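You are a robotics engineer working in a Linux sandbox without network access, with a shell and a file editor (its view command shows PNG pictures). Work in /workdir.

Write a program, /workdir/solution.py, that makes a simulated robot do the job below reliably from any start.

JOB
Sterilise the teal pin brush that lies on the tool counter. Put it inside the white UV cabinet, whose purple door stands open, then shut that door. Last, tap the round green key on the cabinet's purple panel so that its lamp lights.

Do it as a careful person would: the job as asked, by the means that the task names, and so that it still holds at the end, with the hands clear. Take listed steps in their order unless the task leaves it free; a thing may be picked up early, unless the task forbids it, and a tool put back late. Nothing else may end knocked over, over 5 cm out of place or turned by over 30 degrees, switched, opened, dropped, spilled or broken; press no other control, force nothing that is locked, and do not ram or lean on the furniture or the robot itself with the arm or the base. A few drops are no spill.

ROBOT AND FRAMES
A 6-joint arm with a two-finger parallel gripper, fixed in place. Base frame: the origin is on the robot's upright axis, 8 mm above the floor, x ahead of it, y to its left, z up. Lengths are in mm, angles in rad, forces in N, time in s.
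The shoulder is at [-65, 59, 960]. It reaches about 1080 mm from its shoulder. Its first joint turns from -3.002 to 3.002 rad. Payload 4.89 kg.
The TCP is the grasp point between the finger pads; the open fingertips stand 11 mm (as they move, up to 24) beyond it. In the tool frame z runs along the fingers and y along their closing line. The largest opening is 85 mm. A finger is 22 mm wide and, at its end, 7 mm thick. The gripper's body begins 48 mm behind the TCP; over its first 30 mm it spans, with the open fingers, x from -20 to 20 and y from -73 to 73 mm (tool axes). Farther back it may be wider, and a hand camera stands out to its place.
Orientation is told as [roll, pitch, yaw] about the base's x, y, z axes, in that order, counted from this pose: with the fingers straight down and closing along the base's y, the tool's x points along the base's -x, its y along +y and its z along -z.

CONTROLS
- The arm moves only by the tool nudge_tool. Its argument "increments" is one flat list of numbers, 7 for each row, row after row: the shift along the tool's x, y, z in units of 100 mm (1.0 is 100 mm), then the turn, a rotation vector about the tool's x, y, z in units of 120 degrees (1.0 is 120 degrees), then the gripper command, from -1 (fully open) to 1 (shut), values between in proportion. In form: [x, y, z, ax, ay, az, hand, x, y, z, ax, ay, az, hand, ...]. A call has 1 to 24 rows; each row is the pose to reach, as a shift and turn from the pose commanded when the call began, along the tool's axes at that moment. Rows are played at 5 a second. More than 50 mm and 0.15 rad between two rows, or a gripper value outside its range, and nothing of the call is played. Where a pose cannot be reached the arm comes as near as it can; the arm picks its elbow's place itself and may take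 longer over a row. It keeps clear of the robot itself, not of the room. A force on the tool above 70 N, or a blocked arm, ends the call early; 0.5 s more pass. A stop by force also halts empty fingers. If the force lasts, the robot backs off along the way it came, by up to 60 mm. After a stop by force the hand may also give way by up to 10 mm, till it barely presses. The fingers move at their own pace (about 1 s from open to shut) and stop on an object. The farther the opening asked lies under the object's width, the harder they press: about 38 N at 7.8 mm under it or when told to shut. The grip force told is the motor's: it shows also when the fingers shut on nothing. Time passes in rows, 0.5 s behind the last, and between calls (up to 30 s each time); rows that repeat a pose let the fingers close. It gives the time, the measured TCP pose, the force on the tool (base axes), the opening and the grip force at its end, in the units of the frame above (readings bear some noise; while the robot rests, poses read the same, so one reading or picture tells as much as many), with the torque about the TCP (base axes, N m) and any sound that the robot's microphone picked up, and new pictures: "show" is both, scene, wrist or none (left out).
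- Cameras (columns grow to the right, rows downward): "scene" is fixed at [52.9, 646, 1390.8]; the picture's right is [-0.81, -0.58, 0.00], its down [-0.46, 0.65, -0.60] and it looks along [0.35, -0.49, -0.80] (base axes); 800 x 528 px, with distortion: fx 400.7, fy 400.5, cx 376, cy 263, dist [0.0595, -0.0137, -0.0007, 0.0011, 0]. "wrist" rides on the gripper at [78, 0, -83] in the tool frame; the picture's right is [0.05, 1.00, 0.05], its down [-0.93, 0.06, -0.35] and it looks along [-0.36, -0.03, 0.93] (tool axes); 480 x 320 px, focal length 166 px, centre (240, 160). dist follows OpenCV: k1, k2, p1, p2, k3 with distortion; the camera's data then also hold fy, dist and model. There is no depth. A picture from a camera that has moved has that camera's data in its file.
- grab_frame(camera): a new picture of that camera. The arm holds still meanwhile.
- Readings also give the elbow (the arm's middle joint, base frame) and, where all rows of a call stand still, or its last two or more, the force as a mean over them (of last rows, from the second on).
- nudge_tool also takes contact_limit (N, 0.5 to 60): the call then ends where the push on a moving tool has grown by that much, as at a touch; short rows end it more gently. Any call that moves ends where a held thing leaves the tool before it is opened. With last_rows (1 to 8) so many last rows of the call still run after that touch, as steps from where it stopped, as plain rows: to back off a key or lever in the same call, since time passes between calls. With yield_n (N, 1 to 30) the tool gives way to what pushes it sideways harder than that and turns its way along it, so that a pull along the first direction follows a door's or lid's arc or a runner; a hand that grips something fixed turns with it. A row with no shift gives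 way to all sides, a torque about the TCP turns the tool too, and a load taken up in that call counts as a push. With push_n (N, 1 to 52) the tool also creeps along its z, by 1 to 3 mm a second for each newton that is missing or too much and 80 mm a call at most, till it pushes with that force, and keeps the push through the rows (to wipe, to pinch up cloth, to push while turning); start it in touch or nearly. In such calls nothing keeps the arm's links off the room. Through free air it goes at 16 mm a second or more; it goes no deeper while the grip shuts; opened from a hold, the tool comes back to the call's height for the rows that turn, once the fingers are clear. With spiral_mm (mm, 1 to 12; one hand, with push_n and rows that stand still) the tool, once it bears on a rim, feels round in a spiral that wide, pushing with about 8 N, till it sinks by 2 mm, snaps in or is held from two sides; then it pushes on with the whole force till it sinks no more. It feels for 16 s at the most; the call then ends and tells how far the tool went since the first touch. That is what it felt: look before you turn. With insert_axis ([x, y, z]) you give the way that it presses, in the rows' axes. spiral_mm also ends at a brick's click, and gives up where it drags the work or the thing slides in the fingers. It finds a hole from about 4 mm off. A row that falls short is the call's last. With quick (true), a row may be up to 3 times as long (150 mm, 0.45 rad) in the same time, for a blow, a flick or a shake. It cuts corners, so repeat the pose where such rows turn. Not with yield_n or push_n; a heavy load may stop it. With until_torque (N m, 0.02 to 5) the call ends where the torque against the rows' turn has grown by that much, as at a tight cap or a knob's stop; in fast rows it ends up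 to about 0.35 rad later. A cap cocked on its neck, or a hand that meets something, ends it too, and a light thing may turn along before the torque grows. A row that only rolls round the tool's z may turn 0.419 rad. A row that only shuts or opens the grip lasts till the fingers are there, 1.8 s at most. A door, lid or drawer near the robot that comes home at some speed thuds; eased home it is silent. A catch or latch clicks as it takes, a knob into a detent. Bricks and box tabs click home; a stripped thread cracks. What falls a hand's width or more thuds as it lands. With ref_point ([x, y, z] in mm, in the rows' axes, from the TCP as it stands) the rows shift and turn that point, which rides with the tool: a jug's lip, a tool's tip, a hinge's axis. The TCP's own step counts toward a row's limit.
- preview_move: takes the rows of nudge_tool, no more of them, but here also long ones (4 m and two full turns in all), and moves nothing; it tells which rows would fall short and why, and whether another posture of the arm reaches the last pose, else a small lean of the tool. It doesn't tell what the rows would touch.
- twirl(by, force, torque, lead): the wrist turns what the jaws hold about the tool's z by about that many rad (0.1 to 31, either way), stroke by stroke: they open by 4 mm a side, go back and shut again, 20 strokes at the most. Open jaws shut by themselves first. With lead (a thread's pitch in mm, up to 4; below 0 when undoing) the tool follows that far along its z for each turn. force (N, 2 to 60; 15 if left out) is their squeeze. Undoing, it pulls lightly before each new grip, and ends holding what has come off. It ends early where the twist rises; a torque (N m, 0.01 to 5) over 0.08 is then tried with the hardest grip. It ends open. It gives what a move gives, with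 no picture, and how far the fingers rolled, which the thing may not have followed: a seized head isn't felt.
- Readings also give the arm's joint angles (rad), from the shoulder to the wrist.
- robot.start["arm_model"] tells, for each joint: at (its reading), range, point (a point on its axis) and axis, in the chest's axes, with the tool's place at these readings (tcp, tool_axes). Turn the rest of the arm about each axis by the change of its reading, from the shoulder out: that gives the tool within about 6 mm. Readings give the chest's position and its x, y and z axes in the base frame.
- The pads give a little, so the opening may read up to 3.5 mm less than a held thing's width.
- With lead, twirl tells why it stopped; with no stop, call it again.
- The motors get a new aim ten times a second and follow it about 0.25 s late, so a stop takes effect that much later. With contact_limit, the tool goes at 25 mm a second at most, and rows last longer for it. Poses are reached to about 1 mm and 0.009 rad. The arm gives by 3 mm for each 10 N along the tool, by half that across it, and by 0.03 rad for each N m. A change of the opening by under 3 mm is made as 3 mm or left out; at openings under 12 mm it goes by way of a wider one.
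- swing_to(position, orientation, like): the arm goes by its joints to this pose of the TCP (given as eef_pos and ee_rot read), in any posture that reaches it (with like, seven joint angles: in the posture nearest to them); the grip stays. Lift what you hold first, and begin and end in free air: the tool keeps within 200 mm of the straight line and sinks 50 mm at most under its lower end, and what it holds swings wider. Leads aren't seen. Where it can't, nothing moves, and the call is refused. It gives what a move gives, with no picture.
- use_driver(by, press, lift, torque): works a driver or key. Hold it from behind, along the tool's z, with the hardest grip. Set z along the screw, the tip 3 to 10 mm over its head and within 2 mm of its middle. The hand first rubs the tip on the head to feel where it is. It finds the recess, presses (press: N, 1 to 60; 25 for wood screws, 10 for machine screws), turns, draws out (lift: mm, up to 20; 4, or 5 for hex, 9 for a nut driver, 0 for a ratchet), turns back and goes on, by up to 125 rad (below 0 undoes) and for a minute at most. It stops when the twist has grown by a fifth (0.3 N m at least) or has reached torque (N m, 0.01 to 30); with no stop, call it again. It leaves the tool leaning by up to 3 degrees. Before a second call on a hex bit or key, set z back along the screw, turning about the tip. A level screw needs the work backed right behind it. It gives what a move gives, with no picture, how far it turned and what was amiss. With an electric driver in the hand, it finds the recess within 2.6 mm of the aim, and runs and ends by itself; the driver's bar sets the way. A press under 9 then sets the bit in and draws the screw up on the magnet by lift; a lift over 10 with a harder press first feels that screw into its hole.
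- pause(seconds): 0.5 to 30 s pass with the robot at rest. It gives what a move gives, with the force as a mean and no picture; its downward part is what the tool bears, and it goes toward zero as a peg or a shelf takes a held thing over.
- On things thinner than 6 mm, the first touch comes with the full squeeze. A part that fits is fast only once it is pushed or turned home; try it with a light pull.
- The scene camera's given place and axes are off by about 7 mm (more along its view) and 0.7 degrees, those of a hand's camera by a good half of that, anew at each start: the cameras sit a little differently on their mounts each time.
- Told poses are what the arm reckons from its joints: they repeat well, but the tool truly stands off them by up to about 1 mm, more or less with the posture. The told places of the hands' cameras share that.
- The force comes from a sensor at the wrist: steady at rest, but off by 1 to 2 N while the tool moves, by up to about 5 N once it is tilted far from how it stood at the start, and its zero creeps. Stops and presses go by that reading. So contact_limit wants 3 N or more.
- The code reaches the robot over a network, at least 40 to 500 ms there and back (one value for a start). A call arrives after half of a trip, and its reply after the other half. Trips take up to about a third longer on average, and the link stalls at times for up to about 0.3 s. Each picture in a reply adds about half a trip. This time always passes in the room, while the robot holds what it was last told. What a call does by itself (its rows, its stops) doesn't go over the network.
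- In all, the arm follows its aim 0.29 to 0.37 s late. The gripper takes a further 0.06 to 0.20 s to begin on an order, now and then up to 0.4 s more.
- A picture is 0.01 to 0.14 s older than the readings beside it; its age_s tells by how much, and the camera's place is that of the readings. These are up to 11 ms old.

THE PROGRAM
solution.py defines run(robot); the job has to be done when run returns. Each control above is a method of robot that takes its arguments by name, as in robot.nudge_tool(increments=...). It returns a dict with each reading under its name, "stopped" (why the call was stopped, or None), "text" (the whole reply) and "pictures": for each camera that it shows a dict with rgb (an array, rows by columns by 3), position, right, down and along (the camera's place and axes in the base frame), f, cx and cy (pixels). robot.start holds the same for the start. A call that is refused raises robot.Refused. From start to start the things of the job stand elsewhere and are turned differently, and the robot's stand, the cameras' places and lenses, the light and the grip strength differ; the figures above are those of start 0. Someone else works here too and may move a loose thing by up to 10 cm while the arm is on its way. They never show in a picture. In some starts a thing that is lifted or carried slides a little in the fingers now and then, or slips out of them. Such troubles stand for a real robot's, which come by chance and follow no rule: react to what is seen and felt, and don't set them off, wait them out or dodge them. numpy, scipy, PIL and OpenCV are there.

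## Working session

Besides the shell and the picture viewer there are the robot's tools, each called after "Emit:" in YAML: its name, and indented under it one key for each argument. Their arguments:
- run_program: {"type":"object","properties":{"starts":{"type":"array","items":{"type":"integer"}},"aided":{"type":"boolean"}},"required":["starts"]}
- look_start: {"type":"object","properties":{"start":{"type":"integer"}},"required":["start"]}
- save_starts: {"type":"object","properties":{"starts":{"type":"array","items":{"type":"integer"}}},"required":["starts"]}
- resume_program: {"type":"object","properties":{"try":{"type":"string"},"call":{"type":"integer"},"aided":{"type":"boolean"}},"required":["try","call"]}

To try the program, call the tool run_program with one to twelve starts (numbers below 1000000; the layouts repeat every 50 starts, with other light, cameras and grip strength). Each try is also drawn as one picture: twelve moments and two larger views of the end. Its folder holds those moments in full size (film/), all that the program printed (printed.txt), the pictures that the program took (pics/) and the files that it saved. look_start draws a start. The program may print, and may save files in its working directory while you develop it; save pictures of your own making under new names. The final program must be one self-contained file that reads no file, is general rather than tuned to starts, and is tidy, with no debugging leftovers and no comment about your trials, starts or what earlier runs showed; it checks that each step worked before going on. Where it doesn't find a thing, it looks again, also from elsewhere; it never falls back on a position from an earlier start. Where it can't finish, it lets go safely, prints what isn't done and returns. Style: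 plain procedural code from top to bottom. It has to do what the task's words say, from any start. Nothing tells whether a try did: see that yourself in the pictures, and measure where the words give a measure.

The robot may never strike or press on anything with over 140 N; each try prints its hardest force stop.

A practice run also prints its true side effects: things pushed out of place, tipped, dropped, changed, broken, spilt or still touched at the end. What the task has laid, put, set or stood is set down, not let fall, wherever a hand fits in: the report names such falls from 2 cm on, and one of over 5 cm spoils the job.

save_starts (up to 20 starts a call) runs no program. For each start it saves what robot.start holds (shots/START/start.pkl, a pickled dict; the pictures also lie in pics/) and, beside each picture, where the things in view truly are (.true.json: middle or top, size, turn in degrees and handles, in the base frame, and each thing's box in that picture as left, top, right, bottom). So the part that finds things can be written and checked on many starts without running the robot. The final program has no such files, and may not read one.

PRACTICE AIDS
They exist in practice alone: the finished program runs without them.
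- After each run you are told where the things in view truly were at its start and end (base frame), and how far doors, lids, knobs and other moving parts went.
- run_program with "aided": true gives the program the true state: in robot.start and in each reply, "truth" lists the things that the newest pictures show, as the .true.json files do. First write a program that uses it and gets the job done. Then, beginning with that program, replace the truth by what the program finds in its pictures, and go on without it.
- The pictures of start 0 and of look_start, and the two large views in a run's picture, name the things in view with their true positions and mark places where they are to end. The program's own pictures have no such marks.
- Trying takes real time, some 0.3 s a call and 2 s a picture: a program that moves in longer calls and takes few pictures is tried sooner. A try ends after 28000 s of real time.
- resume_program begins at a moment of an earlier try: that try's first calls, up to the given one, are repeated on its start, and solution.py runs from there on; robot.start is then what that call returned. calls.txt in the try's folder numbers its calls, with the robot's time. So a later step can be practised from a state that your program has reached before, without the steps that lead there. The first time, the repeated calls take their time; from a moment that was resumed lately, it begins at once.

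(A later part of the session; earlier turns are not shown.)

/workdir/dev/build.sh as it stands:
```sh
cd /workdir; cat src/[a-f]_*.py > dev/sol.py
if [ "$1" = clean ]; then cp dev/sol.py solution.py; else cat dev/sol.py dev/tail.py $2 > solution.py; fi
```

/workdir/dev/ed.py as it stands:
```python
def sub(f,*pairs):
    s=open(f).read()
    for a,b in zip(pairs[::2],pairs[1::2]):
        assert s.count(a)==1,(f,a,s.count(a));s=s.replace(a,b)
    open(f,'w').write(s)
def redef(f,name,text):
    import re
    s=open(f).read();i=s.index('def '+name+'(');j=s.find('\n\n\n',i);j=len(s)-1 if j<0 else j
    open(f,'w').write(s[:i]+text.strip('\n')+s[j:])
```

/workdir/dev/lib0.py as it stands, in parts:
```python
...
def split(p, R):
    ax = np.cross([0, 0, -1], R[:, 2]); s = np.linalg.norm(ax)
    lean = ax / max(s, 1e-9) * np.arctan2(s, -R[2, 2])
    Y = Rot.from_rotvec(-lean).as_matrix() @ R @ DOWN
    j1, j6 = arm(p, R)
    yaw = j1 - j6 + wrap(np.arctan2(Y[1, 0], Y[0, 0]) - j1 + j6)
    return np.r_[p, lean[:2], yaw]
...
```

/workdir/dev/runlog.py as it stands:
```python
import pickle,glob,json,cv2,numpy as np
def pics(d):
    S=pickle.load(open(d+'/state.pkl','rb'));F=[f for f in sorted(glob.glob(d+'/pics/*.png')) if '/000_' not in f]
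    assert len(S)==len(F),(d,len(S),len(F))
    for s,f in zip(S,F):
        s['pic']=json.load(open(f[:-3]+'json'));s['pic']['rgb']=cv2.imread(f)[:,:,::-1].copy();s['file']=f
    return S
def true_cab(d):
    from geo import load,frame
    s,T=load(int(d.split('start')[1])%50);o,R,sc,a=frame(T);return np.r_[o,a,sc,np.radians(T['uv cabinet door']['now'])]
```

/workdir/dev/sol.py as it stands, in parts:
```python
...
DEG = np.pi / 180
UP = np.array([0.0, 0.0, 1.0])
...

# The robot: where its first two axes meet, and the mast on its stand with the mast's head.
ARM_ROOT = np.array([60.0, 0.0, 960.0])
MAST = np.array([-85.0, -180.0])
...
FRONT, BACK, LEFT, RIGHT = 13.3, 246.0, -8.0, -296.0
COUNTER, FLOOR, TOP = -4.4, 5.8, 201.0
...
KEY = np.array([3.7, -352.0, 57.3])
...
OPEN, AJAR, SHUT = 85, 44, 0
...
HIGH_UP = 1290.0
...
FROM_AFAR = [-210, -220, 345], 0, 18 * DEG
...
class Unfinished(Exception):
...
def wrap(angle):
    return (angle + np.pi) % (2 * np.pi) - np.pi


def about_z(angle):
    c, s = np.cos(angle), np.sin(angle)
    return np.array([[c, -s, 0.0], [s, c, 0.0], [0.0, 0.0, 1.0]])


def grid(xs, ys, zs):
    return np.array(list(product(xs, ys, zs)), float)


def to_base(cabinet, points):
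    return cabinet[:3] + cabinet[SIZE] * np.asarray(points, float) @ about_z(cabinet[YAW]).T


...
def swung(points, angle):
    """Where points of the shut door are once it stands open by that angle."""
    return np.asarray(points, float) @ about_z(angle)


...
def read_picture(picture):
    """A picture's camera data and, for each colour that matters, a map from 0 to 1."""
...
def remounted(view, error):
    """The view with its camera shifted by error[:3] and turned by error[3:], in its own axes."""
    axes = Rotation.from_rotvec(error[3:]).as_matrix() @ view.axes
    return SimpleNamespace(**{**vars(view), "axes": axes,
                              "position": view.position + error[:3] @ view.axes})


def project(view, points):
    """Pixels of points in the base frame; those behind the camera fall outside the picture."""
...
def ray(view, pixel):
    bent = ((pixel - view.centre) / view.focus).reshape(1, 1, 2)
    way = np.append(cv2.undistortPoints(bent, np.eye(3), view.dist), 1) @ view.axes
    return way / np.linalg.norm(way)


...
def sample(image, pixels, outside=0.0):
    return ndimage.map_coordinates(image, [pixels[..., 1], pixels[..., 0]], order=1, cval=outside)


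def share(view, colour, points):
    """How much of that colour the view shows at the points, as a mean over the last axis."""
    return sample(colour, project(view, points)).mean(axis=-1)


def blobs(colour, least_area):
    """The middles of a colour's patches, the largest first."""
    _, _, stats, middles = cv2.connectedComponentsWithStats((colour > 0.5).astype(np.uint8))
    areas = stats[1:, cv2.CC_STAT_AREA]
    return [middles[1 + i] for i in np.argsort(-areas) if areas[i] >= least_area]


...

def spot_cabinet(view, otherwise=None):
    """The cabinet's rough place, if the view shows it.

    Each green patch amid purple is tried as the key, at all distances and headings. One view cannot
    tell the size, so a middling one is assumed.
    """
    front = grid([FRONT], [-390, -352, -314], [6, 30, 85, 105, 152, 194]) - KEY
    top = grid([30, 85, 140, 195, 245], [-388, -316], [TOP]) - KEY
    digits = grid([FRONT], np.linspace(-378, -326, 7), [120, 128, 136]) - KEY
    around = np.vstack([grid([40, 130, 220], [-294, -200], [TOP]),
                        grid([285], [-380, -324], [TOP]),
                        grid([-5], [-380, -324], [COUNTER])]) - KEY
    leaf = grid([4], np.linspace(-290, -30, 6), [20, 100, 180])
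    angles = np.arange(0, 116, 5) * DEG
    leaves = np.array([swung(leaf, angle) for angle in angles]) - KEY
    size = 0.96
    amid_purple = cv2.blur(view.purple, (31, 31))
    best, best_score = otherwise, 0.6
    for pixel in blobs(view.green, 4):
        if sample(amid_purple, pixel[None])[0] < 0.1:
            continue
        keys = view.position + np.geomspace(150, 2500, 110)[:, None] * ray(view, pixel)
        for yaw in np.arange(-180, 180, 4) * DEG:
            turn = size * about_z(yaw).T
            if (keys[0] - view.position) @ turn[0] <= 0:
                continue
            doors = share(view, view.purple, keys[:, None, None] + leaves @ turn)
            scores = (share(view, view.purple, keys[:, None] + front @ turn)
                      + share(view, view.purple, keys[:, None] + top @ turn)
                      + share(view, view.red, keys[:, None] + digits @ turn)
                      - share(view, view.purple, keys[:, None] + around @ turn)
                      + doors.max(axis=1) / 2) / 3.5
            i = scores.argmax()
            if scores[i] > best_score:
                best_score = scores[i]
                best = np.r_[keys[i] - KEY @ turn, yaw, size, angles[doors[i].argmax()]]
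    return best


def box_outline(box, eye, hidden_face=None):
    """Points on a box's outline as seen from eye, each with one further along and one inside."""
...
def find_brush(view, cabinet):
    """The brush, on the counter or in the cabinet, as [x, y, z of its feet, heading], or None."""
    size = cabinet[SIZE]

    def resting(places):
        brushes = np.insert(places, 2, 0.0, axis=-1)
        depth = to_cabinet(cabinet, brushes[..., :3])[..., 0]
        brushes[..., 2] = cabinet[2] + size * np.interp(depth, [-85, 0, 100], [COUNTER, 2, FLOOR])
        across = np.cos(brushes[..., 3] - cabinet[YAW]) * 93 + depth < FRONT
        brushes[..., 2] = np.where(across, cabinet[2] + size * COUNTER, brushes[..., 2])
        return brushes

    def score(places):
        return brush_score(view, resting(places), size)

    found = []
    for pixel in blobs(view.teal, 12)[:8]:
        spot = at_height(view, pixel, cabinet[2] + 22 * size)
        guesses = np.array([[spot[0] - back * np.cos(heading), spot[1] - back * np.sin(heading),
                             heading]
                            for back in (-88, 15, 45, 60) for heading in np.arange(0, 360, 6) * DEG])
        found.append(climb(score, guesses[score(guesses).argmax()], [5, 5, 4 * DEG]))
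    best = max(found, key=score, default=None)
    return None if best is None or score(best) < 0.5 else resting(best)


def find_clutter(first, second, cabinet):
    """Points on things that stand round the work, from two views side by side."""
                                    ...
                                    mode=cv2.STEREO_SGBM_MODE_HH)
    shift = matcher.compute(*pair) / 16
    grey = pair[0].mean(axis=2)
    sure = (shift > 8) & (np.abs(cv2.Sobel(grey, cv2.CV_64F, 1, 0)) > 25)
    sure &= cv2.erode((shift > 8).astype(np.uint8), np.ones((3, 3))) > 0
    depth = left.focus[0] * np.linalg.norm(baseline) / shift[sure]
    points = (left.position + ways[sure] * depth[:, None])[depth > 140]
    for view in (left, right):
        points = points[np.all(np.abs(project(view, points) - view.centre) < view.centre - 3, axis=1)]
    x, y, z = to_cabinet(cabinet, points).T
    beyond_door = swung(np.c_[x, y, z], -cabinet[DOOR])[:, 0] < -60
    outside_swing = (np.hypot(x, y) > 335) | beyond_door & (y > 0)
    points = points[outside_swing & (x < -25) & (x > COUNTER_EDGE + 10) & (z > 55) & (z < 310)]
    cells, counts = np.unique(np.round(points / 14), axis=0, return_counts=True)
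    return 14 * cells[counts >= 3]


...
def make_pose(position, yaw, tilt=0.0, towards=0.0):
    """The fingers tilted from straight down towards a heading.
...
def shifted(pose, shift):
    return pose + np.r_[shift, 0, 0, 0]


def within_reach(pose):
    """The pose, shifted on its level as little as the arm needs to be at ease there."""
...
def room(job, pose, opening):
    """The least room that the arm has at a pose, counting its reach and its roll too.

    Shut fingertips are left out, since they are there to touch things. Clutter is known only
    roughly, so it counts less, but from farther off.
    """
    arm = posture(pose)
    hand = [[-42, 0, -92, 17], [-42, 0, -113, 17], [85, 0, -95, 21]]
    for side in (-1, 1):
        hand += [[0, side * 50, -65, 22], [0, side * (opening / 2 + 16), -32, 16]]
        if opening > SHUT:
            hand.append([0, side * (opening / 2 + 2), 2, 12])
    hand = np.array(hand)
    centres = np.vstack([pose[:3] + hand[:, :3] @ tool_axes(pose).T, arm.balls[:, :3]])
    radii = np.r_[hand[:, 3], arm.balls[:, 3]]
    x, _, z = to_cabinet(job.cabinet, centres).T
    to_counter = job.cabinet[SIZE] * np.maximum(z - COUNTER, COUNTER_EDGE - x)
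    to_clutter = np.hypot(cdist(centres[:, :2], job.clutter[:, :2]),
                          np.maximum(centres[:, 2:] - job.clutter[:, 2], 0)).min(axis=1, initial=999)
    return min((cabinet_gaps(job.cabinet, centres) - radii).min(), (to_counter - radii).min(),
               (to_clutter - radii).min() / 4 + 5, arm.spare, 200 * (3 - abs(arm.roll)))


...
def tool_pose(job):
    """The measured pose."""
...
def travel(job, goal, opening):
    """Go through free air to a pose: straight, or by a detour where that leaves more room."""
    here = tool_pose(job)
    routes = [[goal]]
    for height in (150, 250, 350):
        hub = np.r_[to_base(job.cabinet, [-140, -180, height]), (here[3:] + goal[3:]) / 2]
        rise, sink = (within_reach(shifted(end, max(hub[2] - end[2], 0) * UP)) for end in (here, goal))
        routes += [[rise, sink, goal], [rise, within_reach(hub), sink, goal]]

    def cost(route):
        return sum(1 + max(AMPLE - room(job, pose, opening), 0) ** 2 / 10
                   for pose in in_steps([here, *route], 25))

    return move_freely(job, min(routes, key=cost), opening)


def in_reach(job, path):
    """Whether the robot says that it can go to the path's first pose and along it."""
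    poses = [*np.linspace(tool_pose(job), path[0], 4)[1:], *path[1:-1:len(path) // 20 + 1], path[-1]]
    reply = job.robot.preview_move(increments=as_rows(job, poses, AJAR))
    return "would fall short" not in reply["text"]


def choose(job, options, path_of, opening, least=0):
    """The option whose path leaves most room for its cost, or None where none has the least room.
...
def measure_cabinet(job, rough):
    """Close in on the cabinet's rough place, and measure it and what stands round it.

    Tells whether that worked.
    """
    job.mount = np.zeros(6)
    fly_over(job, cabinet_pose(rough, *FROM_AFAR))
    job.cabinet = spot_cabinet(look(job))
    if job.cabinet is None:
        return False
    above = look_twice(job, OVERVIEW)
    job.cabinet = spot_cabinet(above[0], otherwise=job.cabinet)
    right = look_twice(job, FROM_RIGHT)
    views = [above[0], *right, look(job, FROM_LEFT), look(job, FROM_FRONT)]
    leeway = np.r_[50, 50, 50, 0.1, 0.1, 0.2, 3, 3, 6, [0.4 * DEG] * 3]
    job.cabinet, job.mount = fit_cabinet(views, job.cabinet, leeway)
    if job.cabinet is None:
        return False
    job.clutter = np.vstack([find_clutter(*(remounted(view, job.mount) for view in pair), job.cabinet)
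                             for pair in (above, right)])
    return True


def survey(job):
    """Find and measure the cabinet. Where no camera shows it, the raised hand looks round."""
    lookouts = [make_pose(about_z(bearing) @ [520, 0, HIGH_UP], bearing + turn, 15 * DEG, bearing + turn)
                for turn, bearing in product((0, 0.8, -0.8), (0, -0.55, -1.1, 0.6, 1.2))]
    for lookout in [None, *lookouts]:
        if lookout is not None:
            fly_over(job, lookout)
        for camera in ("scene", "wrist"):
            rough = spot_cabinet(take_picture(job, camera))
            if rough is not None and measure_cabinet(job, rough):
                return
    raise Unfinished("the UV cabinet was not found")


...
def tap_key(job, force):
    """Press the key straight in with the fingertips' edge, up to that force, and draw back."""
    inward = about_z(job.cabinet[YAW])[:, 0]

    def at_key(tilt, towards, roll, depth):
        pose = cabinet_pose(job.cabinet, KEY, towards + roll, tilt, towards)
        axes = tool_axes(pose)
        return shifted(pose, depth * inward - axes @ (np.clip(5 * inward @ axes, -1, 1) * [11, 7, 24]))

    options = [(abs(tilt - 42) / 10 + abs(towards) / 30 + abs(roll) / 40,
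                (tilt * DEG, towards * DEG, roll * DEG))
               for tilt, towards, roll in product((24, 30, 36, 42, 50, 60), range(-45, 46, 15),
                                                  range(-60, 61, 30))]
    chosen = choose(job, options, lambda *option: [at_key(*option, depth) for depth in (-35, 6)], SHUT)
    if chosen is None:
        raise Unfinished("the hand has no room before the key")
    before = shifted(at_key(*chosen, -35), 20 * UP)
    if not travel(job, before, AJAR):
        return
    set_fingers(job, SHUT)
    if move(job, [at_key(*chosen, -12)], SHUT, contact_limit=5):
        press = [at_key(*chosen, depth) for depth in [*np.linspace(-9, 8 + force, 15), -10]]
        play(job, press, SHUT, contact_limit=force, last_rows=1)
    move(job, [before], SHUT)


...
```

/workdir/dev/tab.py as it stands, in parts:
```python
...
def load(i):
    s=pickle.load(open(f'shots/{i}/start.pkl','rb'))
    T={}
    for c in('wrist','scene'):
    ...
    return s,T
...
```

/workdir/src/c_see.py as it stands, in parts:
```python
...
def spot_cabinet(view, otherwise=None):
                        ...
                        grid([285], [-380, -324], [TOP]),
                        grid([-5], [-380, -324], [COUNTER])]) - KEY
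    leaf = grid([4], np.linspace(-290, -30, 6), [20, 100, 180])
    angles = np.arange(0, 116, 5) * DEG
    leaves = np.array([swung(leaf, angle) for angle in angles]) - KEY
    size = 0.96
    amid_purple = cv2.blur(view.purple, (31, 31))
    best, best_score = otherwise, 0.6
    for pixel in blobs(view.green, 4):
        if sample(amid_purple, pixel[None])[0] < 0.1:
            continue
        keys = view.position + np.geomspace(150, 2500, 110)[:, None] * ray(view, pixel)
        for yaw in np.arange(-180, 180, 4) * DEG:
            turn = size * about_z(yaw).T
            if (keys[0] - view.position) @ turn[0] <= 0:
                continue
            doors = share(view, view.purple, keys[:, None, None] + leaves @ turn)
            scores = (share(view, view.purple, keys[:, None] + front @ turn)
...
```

View /workdir/dev/m1.png

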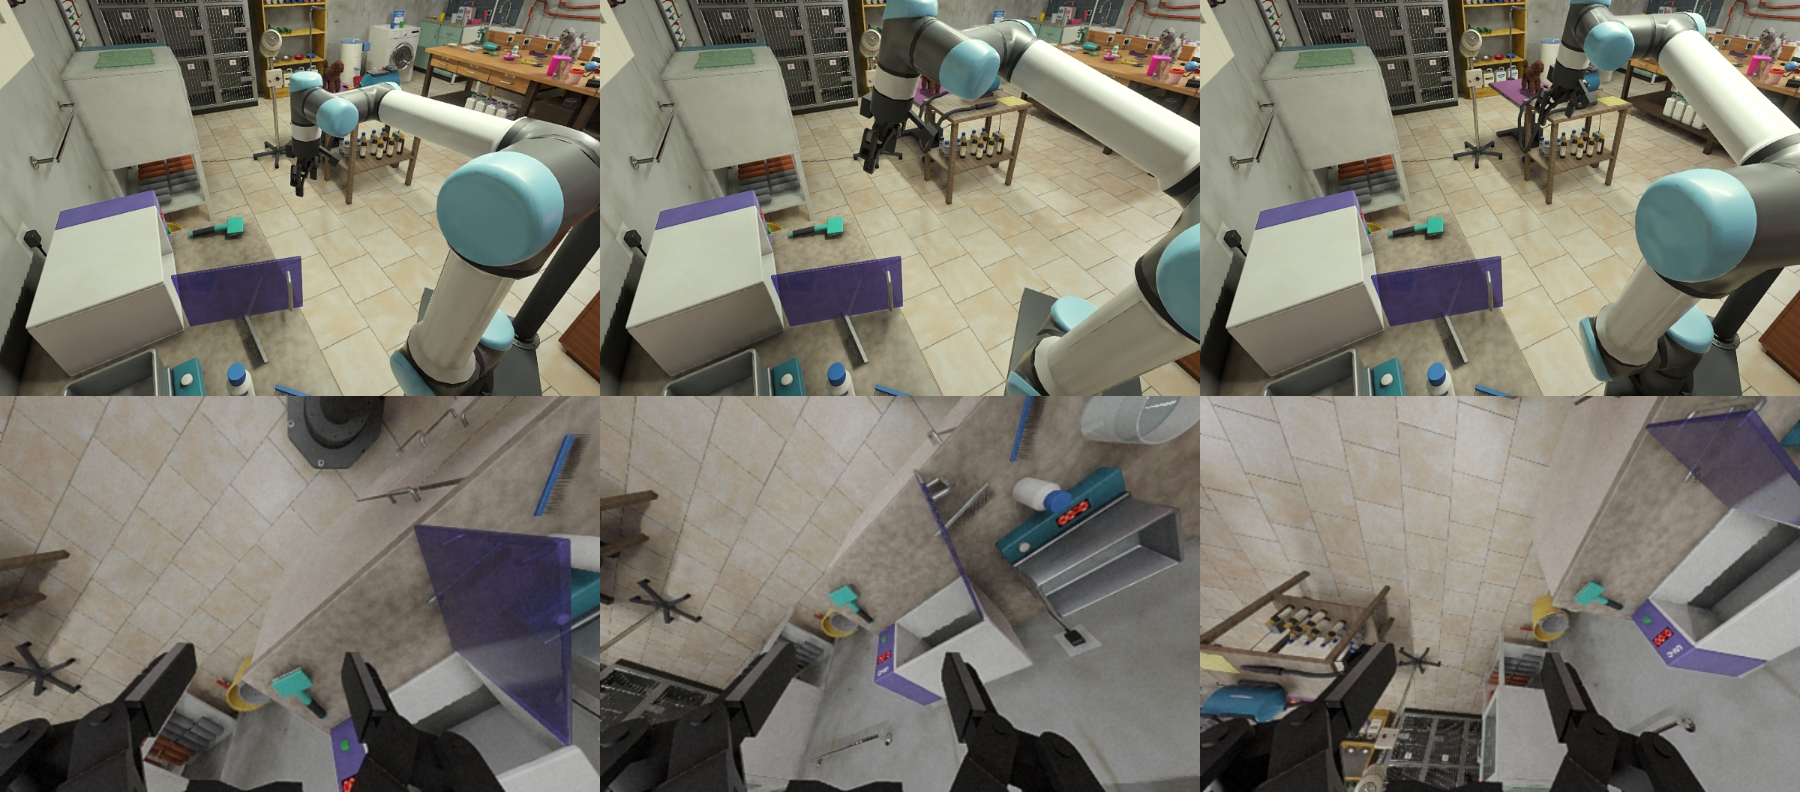

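```bash
cd /workdir && python3 - <<'EOF'
import sys; sys.path.insert(0,'dev')
from ed import *
redef('src/c_see.py','spot_cabinet','''
def spot_cabinet(view, otherwise=None):
    """The cabinet's rough place, if the view shows it.

    Each green patch amid purple is tried as the key and each red one as the display, at all
    distances and headings. One view cannot tell the size, so a middling one is assumed.
    """
    front = grid([FRONT], [-390, -352, -314], [6, 30, 85, 105, 152, 194])
    top = grid([30, 85, 140, 195, 245], [-388, -316], [TOP])
    digits = DISPLAY + grid([0], np.linspace(-26, 26, 7), [-8, 0, 8])
    around = np.vstack([grid([40, 130, 220], [-294, -200], [TOP]),
                        grid([285], [-380, -324], [TOP]),
                        grid([-5], [-380, -324], [COUNTER])])
    leaf = grid([4], np.linspace(-290, -30, 6), [20, 100, 180])
    angles = np.arange(0, 116, 5) * DEG
    leaves = np.array([swung(leaf, angle) for angle in angles])
    size = 0.96
    amid_purple = cv2.blur(view.purple, (31, 31))
    marks = [(mark, pixel) for mark, colour
             in ((KEY, view.green), (DISPLAY, cv2.dilate(view.red, np.ones((3, 3)))))
             for pixel in blobs(colour, 4) if sample(amid_purple, pixel[None])[0] > 0.1]
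    best, best_score = otherwise, 0.6
    for mark, pixel in marks:
        spots = view.position + np.geomspace(150, 2500, 110)[:, None] * ray(view, pixel)
        for yaw in np.arange(-180, 180, 4) * DEG:
            turn = size * about_z(yaw).T
            if (spots[0] - view.position) @ turn[0] <= 0:
                continue
            origins = (spots - mark @ turn)[:, None]
            doors = share(view, view.purple, origins[:, None] + leaves @ turn)
            scores = (share(view, view.purple, origins + front @ turn)
                      + share(view, view.purple, origins + top @ turn)
                      + share(view, view.red, origins + digits @ turn)
                      - share(view, view.purple, origins + around @ turn)
                      + doors.max(axis=1) / 2) / 3.5
            i = scores.argmax()
            if scores[i] > best_score:
                best_score = scores[i]
                best = np.r_[origins[i, 0], yaw, size, angles[doors[i].argmax()]]
    return best
''')
sub('src/a_head.py','PANEL = ','DISPLAY = np.array([FRONT, -352.0, 128.0])\nPANEL = ')
sub('src/d_brush.py','''        guesses = np.array([[spot[0] - back * np.cos(heading), spot[1] - back * np.sin(heading),
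                             heading]
                            for back in (-88, 15, 45, 60) for heading in np.arange(0, 360, 6) * DEG])
''','''        guesses = np.array([[*(spot - about_z(heading) @ [along, 0, 0])[:2], heading]
                            for along in (-88, 15, 45, 60)
                            for heading in np.arange(0, 360, 6) * DEG])
''','''        points = points[np.all(np.abs(project(view, points) - view.centre) < view.centre - 3, axis=1)]
''','''        off_centre = np.abs(project(view, points) - view.centre)
        points = points[np.all(off_centre < view.centre - 3, axis=1)]
''')
sub('src/e_arm.py','''    to_clutter = np.hypot(cdist(centres[:, :2], job.clutter[:, :2]),
                          np.maximum(centres[:, 2:] - job.clutter[:, 2], 0)).min(axis=1, initial=999)
''','''    beside = cdist(centres[:, :2], job.clutter[:, :2])
    above = np.maximum(centres[:, 2:] - job.clutter[:, 2], 0)
    to_clutter = np.hypot(beside, above).min(axis=1, initial=np.inf)
''','''        rise, sink = (within_reach(shifted(end, max(hub[2] - end[2], 0) * UP)) for end in (here, goal))
''','''        rise, sink = (within_reach(shifted(end, max(hub[2] - end[2], 0) * UP))
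                      for end in (here, goal))
''','''    poses = [*np.linspace(tool_pose(job), path[0], 4)[1:], *path[1:-1:len(path) // 20 + 1], path[-1]]
''','''    approach = np.linspace(tool_pose(job), path[0], 4)[1:]
    poses = [*approach, *path[1:-1:len(path) // 20 + 1], path[-1]]
''')
sub('src/f_job.py','''    job.clutter = np.vstack([find_clutter(*(remounted(view, job.mount) for view in pair), job.cabinet)
                             for pair in (above, right)])
''','''    pairs = [[remounted(view, job.mount) for view in pair] for pair in (above, right)]
    job.clutter = np.vstack([find_clutter(*pair, job.cabinet) for pair in pairs])
''','''    lookouts = [make_pose(about_z(bearing) @ [520, 0, HIGH_UP], bearing + turn, 15 * DEG, bearing + turn)
''','''    lookouts = [make_pose(about_z(bearing) @ [480, 0, HIGH_UP], bearing + turn, 15 * DEG,
                          bearing + turn)
''','''        return shifted(pose, depth * inward - axes @ (np.clip(5 * inward @ axes, -1, 1) * [11, 7, 24]))
''','''        foremost = axes @ (np.clip(5 * inward @ axes, -1, 1) * FINGERTIP)
        return shifted(pose, depth * inward - foremost)
''','''    chosen = choose(job, options, lambda *option: [at_key(*option, depth) for depth in (-35, 6)], SHUT)
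''','''    chosen = choose(job, options, lambda *option: [at_key(*option, -35), at_key(*option, 6)], SHUT)
''')
sub('src/a_head.py','''# The robot: where its first two axes meet, and the mast on its stand with the mast's head.
''','''# The robot: a corner of its shut fingertips (tool frame), where its first two axes meet, and the
# mast on its stand with the mast's head.
FINGERTIP = np.array([11.0, 7.0, 24.0])
''')
EOF
sh dev/build.sh; cat > dev/t13.py <<'EOF'
import sys,time
from sol import *
from runlog import *
np.set_printoptions(precision=0,suppress=True)
items=[]
for d in sorted(glob.glob('shots/*')):
    s=pickle.load(open(d+'/start.pkl','rb'))
    for c in('scene','wrist'): items.append(('start'+d.split('/')[1],c,s['pictures'][c]))
for d in sorted(glob.glob('runs/01[2-9]_*')):
    for s in pics(d):
        if s['who'].startswith('survey'): items.append((d,s['cam'],s['pic']))
cnt={}
for d,c,p in items[int(sys.argv[1])::2]:
    t=true_cab(d);t0=time.time();r=spot_cabinet(read_picture(p));dt=time.time()-t0
    k='none'
    if r is not None:
        e=to_base(r,FROM_AFAR[0])-to_base(t,FROM_AFAR[0]);a=wrap(r[3]-t[3])/DEG;k='ok'
        if np.hypot(*e[:2])>130 or abs(a)>14 or dt>1.5: k='bad';print(d,c,e,round(a),'%.1fs'%dt)
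    elif c=='scene': print(d,'none',end='; ')
    cnt[c,k]=cnt.get((c,k),0)+1
print(cnt)
EOF
python3 dev/t13.py 0 > /tmp/a & python3 dev/t13.py 1; wait; cat /tmp/a
```

```text
start111 wrist [ -136. -1227. -1091.] -58 0.6s
start123 wrist [ 946. -455. -504.] 28 0.4s
start161 wrist [ 303. -670. -476.] 150 0.4s
start28 wrist [ 251.  -10. -175.] 0 0.4s
start29 wrist [  49. -358. -221.] 30 0.6s
start35 wrist [1799. -732. -527.] -96 0.2s
start51 wrist [ 691. -122. -292.] -37 0.4s
start53 wrist [ 696.   87. -411.] -36 0.7s
start56 wrist [ 637.  102. -383.] -46 0.3s
start62 wrist [ -59. -297. -347.] 7 0.5s
start64 wrist [ -592. -1148.  -967.] 71 0.7s
start7 wrist [ 193.   71. -142.] -2 0.5s
start76 wrist [ 412. -109. -257.] -8 0.9s
start84 wrist [ 596. -571. -891.] 74 0.5s
runs/012_start85 scene [ 880. -901. -913.] 40 0.4s
runs/012_start85 scene [ 880. -901. -913.] 40 0.4s
runs/013_start32 scene [ 763. -290. -457.] -35 0.4s
{('wrist', 'none'): 38, ('wrist', 'ok'): 28, ('wrist', 'bad'): 14, ('scene', 'ok'): 16, ('scene', 'bad'): 3}
start15 none; start2 scene [63. 17. -1.] -16 0.4s
start22 scene [  9. -24. -30.] 8 1.6s
start32 scene [ 796. -309. -481.] -35 0.5s
start50 none; start74 scene [  30. -134.  -72.] 2 0.4s
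start85 scene [ 880. -901. -913.] 40 0.4s
runs/013_start50 none; runs/016_start206 none; runs/016_start206 none; runs/016_start206 none; runs/016_start209 scene [ 170. 1103. -435.] 4 0.4s
runs/016_start220 scene [ 163. -283. -267.] -9 0.4s
{('scene', 'ok'): 85, ('scene', 'none'): 6, ('scene', 'bad'): 7, ('wrist', 'none'): 1, ('wrist', 'ok'): 1}
```

```bash
cd /workdir && grep -h "spot_cab" runs/016_start209/tell.txt runs/016_start220/tell.txt runs/012_start85/tell.txt runs/013_start32/tell.txt; sed '/development harness/,$d' runs/016_start200/solution.py > dev/old.py; sed 's/^from sol import/from old import/' dev/t13.py > dev/t13o.py; python3 dev/t13o.py 0 > /tmp/a & python3 dev/t13o.py 1; wait; cat /tmp/a
```

```text
    spot_cabinet [ 61.1 717.5 804.4] yaw 96.0 size 0.960 door 95.0 0.2s
    spot_cabinet [ 56.6 679.4 804.4] yaw 96.0 size 0.960 door 95.0 0.2s
    spot_cabinet [ 58.  675.3 814.7] yaw 96.0 size 0.960 door 100.0 0.2s
    spot_cabinet [642.5 454.5 812.8] yaw -4.0 size 0.960 door 100.0 0.2s
    spot_cabinet [609.  501.  817.4] yaw 0.0 size 0.960 door 115.0 0.2s
    spot_cabinet [601.6 499.1 832.5] yaw 0.0 size 0.960 door 115.0 0.2s
    spot_cabinet None 0.1s
    spot_cabinet None 0.0s
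    spot_cabinet None 0.2s
    spot_cabinet [656.9 465.4 933.1] yaw 0.0 size 0.960 door 65.0 0.2s
    spot_cabinet [658.7 466.6 928.9] yaw 0.0 size 0.960 door 115.0 0.2s
    spot_cabinet [655.  467.4 934.2] yaw 0.0 size 0.960 door 110.0 0.2s
    spot_cabinet [645.2 460.9 835.4] yaw 8.0 size 0.960 door 5.0 0.2s
    spot_cabinet [649.1 488.8 818.1] yaw 4.0 size 0.960 door 110.0 0.2s
    spot_cabinet [646.6 485.2 824.9] yaw 4.0 size 0.960 door 115.0 0.2s
runs/012_start85 none; runs/012_start85 none; {('wrist', 'none'): 47, ('wrist', 'ok'): 33, ('scene', 'ok'): 17, ('scene', 'none'): 2}
start15 none; start2 scene [ 75. -15. -22.] -16 0.2s
start50 none; start85 none; runs/013_start50 none; runs/016_start206 none; runs/016_start206 none; runs/016_start206 none; {('scene', 'ok'): 90, ('scene', 'none'): 7, ('scene', 'bad'): 1, ('wrist', 'none'): 1, ('wrist', 'ok'): 1}
```

```bash
cd /workdir && python3 - <<'EOF'
import sys; sys.path.insert(0,'dev')
from ed import *
s=open('dev/old.py').read();i=s.index('def spot_cabinet');j=s.index('\n\n\n',i)
redef('src/c_see.py','spot_cabinet',s[i:j])
sub('src/a_head.py','DISPLAY = np.array([FRONT, -352.0, 128.0])\n','')
from old import *
from runlog import *
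np.set_printoptions(precision=1,suppress=True,linewidth=200)
for d,k in(('runs/016_start206',3),('runs/016_start206',0),('runs/012_start85',0),('runs/013_start50',0)):
    v=read_picture(pics(d)[k]['pic']);p=project(v,to_base(true_cab(d),KEY)).round().astype(int)
    G=v.green[p[1]-10:p[1]+11,p[0]-10:p[0]+11];print(d,k,p,np.sort(G.ravel())[::-1][:10])
EOF
```

```text
runs/016_start206 3 [228 196] [0. 0. 0. 0. 0. 0. 0. 0. 0. 0.]
runs/016_start206 0 [228 299] [1. 1. 1. 1. 1. 1. 1. 1. 1. 1.]
runs/012_start85 0 [435  67] [1. 1. 1. 1. 1. 1. 1. 1. 1. 1.]
runs/013_start50 0 [672 384] [1. 1. 1. 1. 1. 1. 1. 1. 1. 1.]
```

```bash
cd /workdir && sh dev/build.sh && grep -c DISPLAY dev/sol.py; python3 - <<'EOF'
import sys; sys.path.insert(0,'dev')
from sol import *
from runlog import *
np.set_printoptions(precision=2,suppress=True,linewidth=200)
for d in sorted(glob.glob('runs/01[2-9]_*')):
  for s in pics(d):
    if s['cam']=='wrist' and (s['who'].startswith('survey') or s['cabinet'] is None):
        v=read_picture(s['pic']);K=to_base(true_cab(d),KEY);p=project(v,K).round().astype(int)
        if not(6<p[0]<474 and 6<p[1]<314): continue
        w=np.s_[p[1]-6:p[1]+7,p[0]-6:p[0]+7]
        light=v.rgb.min(axis=2);white=np.median(v.rgb[light>=np.percentile(light,70)],axis=0)+1
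        r,g,b=np.moveaxis(v.rgb[w]*170/white+10,2,0)
        a,c=np.log(g/r),np.log(g/b)
        n=(v.green[w]>.5).sum()
        if n<12: print(d,s['n'],'dist %.0f'%np.linalg.norm(K-v.position),'green',n,'teal',(v.teal[w]>.5).sum(),'max %.2f %.2f'%(a.max(),c.max()),'alt',((a>.2)&(c>-.1)).sum())
EOF
```

```text
0
runs/012_start85 2 dist 738 green 0 teal 0 max 0.06 0.01 alt 0
runs/013_start18 3 dist 518 green 8 teal 14 max 0.56 0.30 alt 27
runs/013_start32 3 dist 531 green 11 teal 2 max 0.54 0.37 alt 31
runs/013_start73 3 dist 541 green 8 teal 9 max 0.61 0.39 alt 26
runs/015_start109 3 dist 508 green 11 teal 3 max 0.56 0.36 alt 30
runs/016_start206 5 dist 678 green 0 teal 8 max 0.54 0.19 alt 13
```

```bash
cd /workdir && python3 - <<'EOF'
import sys; sys.path.insert(0,'dev')
from ed import *
sub('src/c_see.py','''    for pixel in blobs(view.green, 4):
''','''    for pixel in blobs(view.green + view.teal, 4):  # from afar the key blurs to teal
''')
EOF
sh dev/build.sh; python3 dev/t13.py 0 > /tmp/a & python3 dev/t13.py 1; wait; cat /tmp/a
```

```text
runs/012_start85 none; runs/012_start85 none; {('wrist', 'none'): 45, ('wrist', 'ok'): 35, ('scene', 'ok'): 17, ('scene', 'none'): 2}
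start15 none; start2 scene [ 76. -15. -22.] -16 0.4s
start50 none; start85 none; runs/013_start50 none; runs/016_start206 none; runs/016_start206 none; runs/016_start206 none; {('scene', 'ok'): 90, ('scene', 'none'): 7, ('scene', 'bad'): 1, ('wrist', 'none'): 1, ('wrist', 'ok'): 1}
```

Emit:
run_program:
  starts: [211,212,214,215,217,219,221,222,223,224,226,227]

```text
start 211: the program ran to its end; ended at 141 s after 71 calls; force stops 0; side effects: none; picture: runs/017_start211/film.png
truly, at the start (base frame, mm): pin brush middle [267.0, -522.0, 856.0], turned -1.0 degrees; uv cabinet top [302.0, -780.0, 850.0], turned 180.0 degrees; uv cabinet door middle [450.0, -519.0, 937.0], turned to 93.9 degrees (shut 0.0, open 105.0); coarse comb middle [559.0, -558.0, 844.0], turned -47.0 degrees
truly, at the end (base frame, mm): uv cabinet door middle [299.0, -668.0, 937.0], turned to 0.0 degrees (shut 0.0, open 105.0); uv cabinet start button middle [117.0, -670.0, 898.0], slid to -0.0 (shut 0.0, open 4.0); uv cabinet middle [259.0, -790.0, 936.0], turned 180.0 degrees
truly, parts that move: uv cabinet door turns from 0 (shut) to 105 (open) degrees: 93.9 at the start, -0 to 93.9 on the way, 0 at the end; uv cabinet start button slides from 0 (shut) to 4 (open) mm: -0 at the start, -0 to -0 on the way, -0 at the end; ultrasonic bath button slides from 0 (shut) to 4 (open) mm: -0 at the start, -0 to -0 on the way, -0 at the end; bowl cupboard door turns from 0 (shut) to 105 (open) degrees: 0 at the start, 0 to 0 on the way, 0 at the end
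Done: the brush is inside, the door is shut and the lamp is lit.

start 212: the program ran to its end; ended at 134 s after 71 calls; force stops 0; side effects: none; picture: runs/017_start212/film.png
truly, at the start (base frame, mm): pin brush middle [382.0, -240.0, 860.0], turned 21.0 degrees; uv cabinet top [624.0, -379.0, 855.0], turned -137.0 degrees; uv cabinet door middle [576.0, -70.0, 943.0], turned to 105.0 degrees (shut 0.0, open 105.0); uv cabinet start button middle [412.0, -425.0, 902.0], slid to -0.0 (shut 0.0, open 4.0); detangling conditioner bottle middle [717.0, 38.0, 950.0], turned 146.0 degrees; ultrasonic bath button middle [765.0, -108.0, 897.0], slid to -0.0 (shut 0.0, open 4.0); coarse comb middle [599.0, -55.0, 848.0], turned 52.0 degrees; ultrasonic bath middle [874.0, -112.0, 917.0], turned -137.0 degrees; uv cabinet middle [599.0, -415.0, 942.0], turned -137.0 degrees; face comb middle [773.0, 157.0, 848.0], turned 90.0 degrees; ultrasonic bath plug middle [962.0, -363.0, 969.0], turned -137.0 degrees
truly, at the end (base frame, mm): uv cabinet door middle [545.0, -298.0, 941.0], turned to 0.0 degrees (shut 0.0, open 105.0); uv cabinet start button middle [413.0, -425.0, 902.0], slid to -0.0 (shut 0.0, open 4.0); uv cabinet middle [599.0, -415.0, 941.0], turned -137.0 degrees; coarse comb middle [599.0, -55.0, 848.0], turned 52.0 degrees
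truly, parts that move: uv cabinet door turns from 0 (shut) to 105 (open) degrees: 105 at the start, -0 to 105 on the way, 0 at the end; uv cabinet start button slides from 0 (shut) to 4 (open) mm: -0 at the start, -0 to -0 on the way, -0 at the end; ultrasonic bath button slides from 0 (shut) to 4 (open) mm: -0 at the start, -0 to -0 on the way, -0 at the end; bowl cupboard door turns from 0 (shut) to 105 (open) degrees: 0 at the start, 0 to 0 on the way, 0 at the end
Done: the brush is inside, the door is shut and the lamp is lit.

start 214: the program ran to its end; ended at 175 s after 87 calls; force stops 0; side effects: none; picture: runs/017_start214/film.png
truly, at the start (base frame, mm): pin brush middle [194.0, -500.0, 923.0], turned -67.0 degrees; uv cabinet top [247.0, -817.0, 916.0], turned -177.0 degrees; uv cabinet door middle [405.0, -528.0, 1010.0], turned to 99.1 degrees (shut 0.0, open 105.0); uv cabinet start button middle [40.0, -709.0, 968.0], slid to -0.0 (shut 0.0, open 4.0); dental gel box middle [609.0, -450.0, 961.0], turned 109.0 degrees; coarse comb middle [514.0, -563.0, 909.0], turned -10.0 degrees
truly, at the end (base frame, mm): uv cabinet door middle [237.0, -696.0, 1010.0], turned to 0.0 degrees (shut 0.0, open 105.0); uv cabinet start button middle [40.0, -709.0, 968.0], slid to -0.0 (shut 0.0, open 4.0); uv cabinet middle [201.0, -830.0, 1009.0], turned -177.0 degrees
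truly, parts that move: uv cabinet door turns from 0 (shut) to 105 (open) degrees: 99.1 at the start, -0 to 99.1 on the way, 0 at the end; uv cabinet start button slides from 0 (shut) to 4 (open) mm: -0 at the start, -0 to -0 on the way, -0 at the end
Done: the brush is inside, the door is shut and the lamp is lit.

start 215: the program ran to its end; ended at 202 s after 100 calls; force stops 0; side effects: none; picture: runs/017_start215/film.png
truly, at the start (base frame, mm): pin brush middle [625.0, -38.0, 832.0], turned -114.0 degrees; uv cabinet top [814.0, 100.0, 827.0], turned -43.0 degrees; uv cabinet door middle [519.0, 31.0, 912.0], turned to 105.0 degrees (shut 0.0, open 105.0); uv cabinet start button middle [875.0, -101.0, 873.0], slid to -0.0 (shut 0.0, open 4.0); coarse comb middle [424.0, 17.0, 820.0], turned 140.0 degrees
truly, at the end (base frame, mm): uv cabinet door middle [742.0, 17.0, 911.0], turned to 0.0 degrees (shut 0.0, open 105.0); uv cabinet start button middle [875.0, -101.0, 872.0], slid to -0.0 (shut 0.0, open 4.0); uv cabinet middle [851.0, 79.0, 910.0], turned -43.0 degrees; coarse comb middle [424.0, 16.0, 820.0], turned 140.0 degrees
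truly, parts that move: uv cabinet door turns from 0 (shut) to 105 (open) degrees: 105 at the start, -0 to 105 on the way, 0 at the end; uv cabinet start button slides from 0 (shut) to 4 (open) mm: -0 at the start, -0 to -0 on the way, -0 at the end; ultrasonic bath button slides from 0 (shut) to 4 (open) mm: -0 at the start, -0 to -0 on the way, -0 at the end; bowl cupboard door turns from 0 (shut) to 105 (open) degrees: 0 at the start, 0 to 0 on the way, 0 at the end
Done: the brush is inside, the door is shut and the lamp is lit.

start 217: the program ran to its end; ended at 148 s after 71 calls; force stops 0; side effects: none; picture: runs/017_start217/film.png
truly, at the start (base frame, mm): pin brush middle [489.0, -45.0, 914.0], turned -131.0 degrees; uv cabinet top [769.0, -273.0, 908.0], turned -139.0 degrees; uv cabinet door middle [727.0, 59.0, 1003.0], turned to 105.0 degrees (shut 0.0, open 105.0); uv cabinet start button middle [541.0, -316.0, 960.0], slid to -0.0 (shut 0.0, open 4.0); uv cabinet middle [741.0, -311.0, 1001.0], turned -139.0 degrees
truly, at the end (base frame, mm): uv cabinet door middle [686.0, -184.0, 1001.0], turned to 0.0 degrees (shut 0.0, open 105.0); uv cabinet start button middle [541.0, -316.0, 959.0], slid to -0.0 (shut 0.0, open 4.0); uv cabinet middle [741.0, -311.0, 1000.0], turned -139.0 degrees
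truly, parts that move: uv cabinet door turns from 0 (shut) to 105 (open) degrees: 105 at the start, -0 to 105 on the way, 0 at the end; uv cabinet start button slides from 0 (shut) to 4 (open) mm: -0 at the start, -0 to -0 on the way, -0 at the end; ultrasonic bath button slides from 0 (shut) to 4 (open) mm: -0 at the start, -0 to -0 on the way, -0 at the end; bowl cupboard door turns from 0 (shut) to 105 (open) degrees: 0 at the start, 0 to 0 on the way, 0 at the end
Done: the brush is inside, the door is shut and the lamp is lit.

start 219: the program ran to its end; ended at 136 s after 72 calls; force stops 0; side effects: none; picture: runs/017_start219/film.png
truly, at the start (base frame, mm): pin brush middle [556.0, -97.0, 947.0], turned -111.0 degrees; uv cabinet top [783.0, -326.0, 941.0], turned -135.0 degrees; uv cabinet door middle [717.0, 16.0, 1039.0], turned to 105.0 degrees (shut 0.0, open 105.0); uv cabinet start button middle [550.0, -386.0, 994.0], slid to -0.0 (shut 0.0, open 4.0); coarse comb middle [712.0, 43.0, 933.0], turned 90.0 degrees
truly, at the end (base frame, mm): uv cabinet door middle [693.0, -239.0, 1037.0], turned to 0.0 degrees (shut 0.0, open 105.0); uv cabinet start button middle [550.0, -386.0, 993.0], slid to -0.0 (shut 0.0, open 4.0); uv cabinet middle [757.0, -367.0, 1036.0], turned -135.0 degrees
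truly, parts that move: uv cabinet door turns from 0 (shut) to 105 (open) degrees: 105 at the start, -0 to 105 on the way, 0 at the end; uv cabinet start button slides from 0 (shut) to 4 (open) mm: -0 at the start, -0 to -0 on the way, -0 at the end; ultrasonic bath button slides from 0 (shut) to 4 (open) mm: -0 at the start, -0 to -0 on the way, -0 at the end
Done: the brush is inside, the door is shut and the lamp is lit.

start 221: the program ran to its end; ended at 171 s after 78 calls; force stops 0; side effects: none; picture: runs/017_start221/film.png
truly, at the start (base frame, mm): pin brush middle [385.0, -434.0, 950.0], turned -176.0 degrees; uv cabinet top [417.0, -720.0, 943.0], turned -177.0 degrees; uv cabinet door middle [593.0, -425.0, 1039.0], turned to 104.3 degrees (shut 0.0, open 105.0); uv cabinet start button middle [206.0, -610.0, 996.0], slid to -0.0 (shut 0.0, open 4.0)
truly, at the end (base frame, mm): uv cabinet door middle [407.0, -596.0, 1039.0], turned to 0.0 degrees (shut 0.0, open 105.0); uv cabinet start button middle [206.0, -610.0, 996.0], slid to -0.0 (shut 0.0, open 4.0); uv cabinet middle [371.0, -733.0, 1039.0], turned -177.0 degrees
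truly, parts that move: uv cabinet door turns from 0 (shut) to 105 (open) degrees: 104.3 at the start, -0 to 104.3 on the way, 0 at the end; uv cabinet start button slides from 0 (shut) to 4 (open) mm: -0 at the start, -0 to -0 on the way, -0 at the end
Done: the brush is inside, the door is shut and the lamp is lit.

start 222: the program ran to its end; ended at 145 s after 78 calls; force stops 0; side effects: none; picture: runs/017_start222/film.png
truly, at the start (base frame, mm): pin brush middle [526.0, 169.0, 962.0], turned -97.0 degrees; uv cabinet top [822.0, 194.0, 955.0], turned -86.0 degrees; uv cabinet door middle [516.0, 341.0, 1052.0], turned to 96.3 degrees (shut 0.0, open 105.0); uv cabinet start button middle [716.0, -23.0, 1008.0], slid to -0.0 (shut 0.0, open 4.0); coarse comb middle [502.0, 466.0, 948.0], turned 78.0 degrees; strawberry cologne bottle middle [415.0, 574.0, 1035.0], turned -95.0 degrees
truly, at the end (base frame, mm): uv cabinet door middle [697.0, 180.0, 1052.0], turned to 0.0 degrees (shut 0.0, open 105.0); uv cabinet start button middle [716.0, -23.0, 1008.0], slid to -0.0 (shut 0.0, open 4.0); uv cabinet middle [836.0, 147.0, 1051.0], turned -86.0 degrees
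truly, parts that move: uv cabinet door turns from 0 (shut) to 105 (open) degrees: 96.3 at the start, -0 to 96.3 on the way, 0 at the end; uv cabinet start button slides from 0 (shut) to 4 (open) mm: -0 at the start, -0 to -0 on the way, -0 at the end
Done: the brush is inside, the door is shut and the lamp is lit.

start 223: the program ran to its end; ended at 147 s after 73 calls; force stops 0; side effects: none; picture: runs/017_start223/film.png
truly, at the start (base frame, mm): pin brush middle [431.0, -583.0, 826.0], turned 160.0 degrees; uv cabinet top [669.0, -459.0, 821.0], turned -90.0 degrees; uv cabinet door middle [418.0, -289.0, 906.0], turned to 105.0 degrees (shut 0.0, open 105.0); uv cabinet start button middle [563.0, -640.0, 868.0], slid to -0.0 (shut 0.0, open 4.0)
truly, at the end (base frame, mm): uv cabinet door middle [559.0, -462.0, 905.0], turned to 0.0 degrees (shut 0.0, open 105.0); uv cabinet start button middle [563.0, -640.0, 867.0], slid to -0.0 (shut 0.0, open 4.0); uv cabinet middle [678.0, -500.0, 904.0], turned -90.0 degrees; coarse comb middle [379.0, -241.0, 814.0], turned 54.0 degrees
truly, parts that move: uv cabinet door turns from 0 (shut) to 105 (open) degrees: 105 at the start, -0 to 105 on the way, 0 at the end; uv cabinet start button slides from 0 (shut) to 4 (open) mm: -0 at the start, -0 to -0 on the way, -0 at the end; ultrasonic bath button slides from 0 (shut) to 4 (open) mm: -0 at the start, -0 to -0 on the way, -0 at the end; bowl cupboard door turns from 0 (shut) to 105 (open) degrees: 0 at the start, 0 to 0 on the way, 0 at the end
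Done: the brush is inside, the door is shut and the lamp is lit.

start 224: the program ran to its end; ended at 153 s after 71 calls; force stops 0; side effects: none; picture: runs/017_start224/film.png
truly, at the start (base frame, mm): pin brush middle [596.0, -117.0, 848.0], turned 15.0 degrees; uv cabinet top [792.0, -291.0, 842.0], turned -140.0 degrees; uv cabinet door middle [759.0, 14.0, 927.0], turned to 105.0 degrees (shut 0.0, open 105.0); uv cabinet start button middle [582.0, -327.0, 889.0], slid to -0.0 (shut 0.0, open 4.0); vanilla perfume bottle middle [838.0, 173.0, 890.0], turned -124.0 degrees; coarse comb middle [855.0, 67.0, 835.0], turned 53.0 degrees
truly, at the end (base frame, mm): uv cabinet door middle [718.0, -209.0, 927.0], turned to 0.0 degrees (shut 0.0, open 105.0); uv cabinet start button middle [582.0, -327.0, 889.0], slid to -0.0 (shut 0.0, open 4.0); uv cabinet middle [765.0, -326.0, 926.0], turned -140.0 degrees
truly, parts that move: uv cabinet door turns from 0 (shut) to 105 (open) degrees: 105 at the start, -0 to 105 on the way, 0 at the end; uv cabinet start button slides from 0 (shut) to 4 (open) mm: -0 at the start, -0 to -0 on the way, -0 at the end; ultrasonic bath button slides from 0 (shut) to 4 (open) mm: -0 at the start, -0 to -0 on the way, -0 at the end; bowl cupboard door turns from 0 (shut) to 105 (open) degrees: 0 at the start, 0 to 0 on the way, 0 at the end
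Done: the brush is inside, the door is shut and the lamp is lit.

start 226: the program ran to its end; ended at 149 s after 71 calls; force stops 0; side effects: none; picture: runs/017_start226/film.png
truly, at the start (base frame, mm): pin brush middle [558.0, 117.0, 938.0], turned 90.0 degrees; uv cabinet top [793.0, 229.0, 932.0], turned -86.0 degrees; uv cabinet door middle [498.0, 402.0, 1029.0], turned to 105.0 degrees (shut 0.0, open 105.0); uv cabinet start button middle [686.0, 18.0, 985.0], slid to -0.0 (shut 0.0, open 4.0); coarse comb middle [429.0, 482.0, 925.0], turned 83.0 degrees; small-dog flea drops box middle [557.0, 594.0, 979.0], turned -164.0 degrees; eye wash bottle middle [381.0, 619.0, 967.0], turned -90.0 degrees; face comb middle [465.0, 650.0, 925.0], turned 74.0 degrees
truly, at the end (base frame, mm): uv cabinet door middle [670.0, 218.0, 1027.0], turned to 0.0 degrees (shut 0.0, open 105.0); uv cabinet start button middle [686.0, 18.0, 984.0], slid to -0.0 (shut 0.0, open 4.0); uv cabinet middle [806.0, 183.0, 1026.0], turned -86.0 degrees
truly, parts that move: uv cabinet door turns from 0 (shut) to 105 (open) degrees: 105 at the start, -0 to 105 on the way, 0 at the end; uv cabinet start button slides from 0 (shut) to 4 (open) mm: -0 at the start, -0 to -0 on the way, -0 at the end
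Done: the brush is inside, the door is shut and the lamp is lit.

start 227: the program ran to its end; ended at 199 s after 96 calls; force stops 0; side effects: none; picture: runs/017_start227/film.png
truly, at the start (base frame, mm): pin brush middle [522.0, -161.0, 830.0], turned -147.0 degrees; uv cabinet top [823.0, -215.0, 825.0], turned -129.0 degrees; uv cabinet door middle [712.0, 55.0, 909.0], turned to 92.5 degrees (shut 0.0, open 105.0); uv cabinet start button middle [625.0, -288.0, 871.0], slid to -0.0 (shut 0.0, open 4.0)
truly, at the end (base frame, mm): uv cabinet door middle [735.0, -148.0, 909.0], turned to 0.0 degrees (shut 0.0, open 105.0); uv cabinet start button middle [625.0, -288.0, 871.0], slid to -0.0 (shut 0.0, open 4.0); uv cabinet middle [803.0, -253.0, 909.0], turned -129.0 degrees
truly, parts that move: uv cabinet door turns from 0 (shut) to 105 (open) degrees: 92.5 at the start, -0 to 92.5 on the way, 0 at the end; uv cabinet start button slides from 0 (shut) to 4 (open) mm: -0 at the start, -0 to -0 on the way, -0 at the end; right wall cabinet door turns from 0 (shut) to 108 (open) degrees: 0 at the start, 0 to 0 on the way, 0 at the end; ultrasonic bath button slides from 0 (shut) to 4 (open) mm: -0 at the start, -0 to -0 on the way, -0 at the end; bowl cupboard door turns from 0 (shut) to 105 (open) degrees: 0 at the start, 0 to 0 on the way, 0 at the end
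Done: the brush is inside, the door is shut and the lamp is lit.
```

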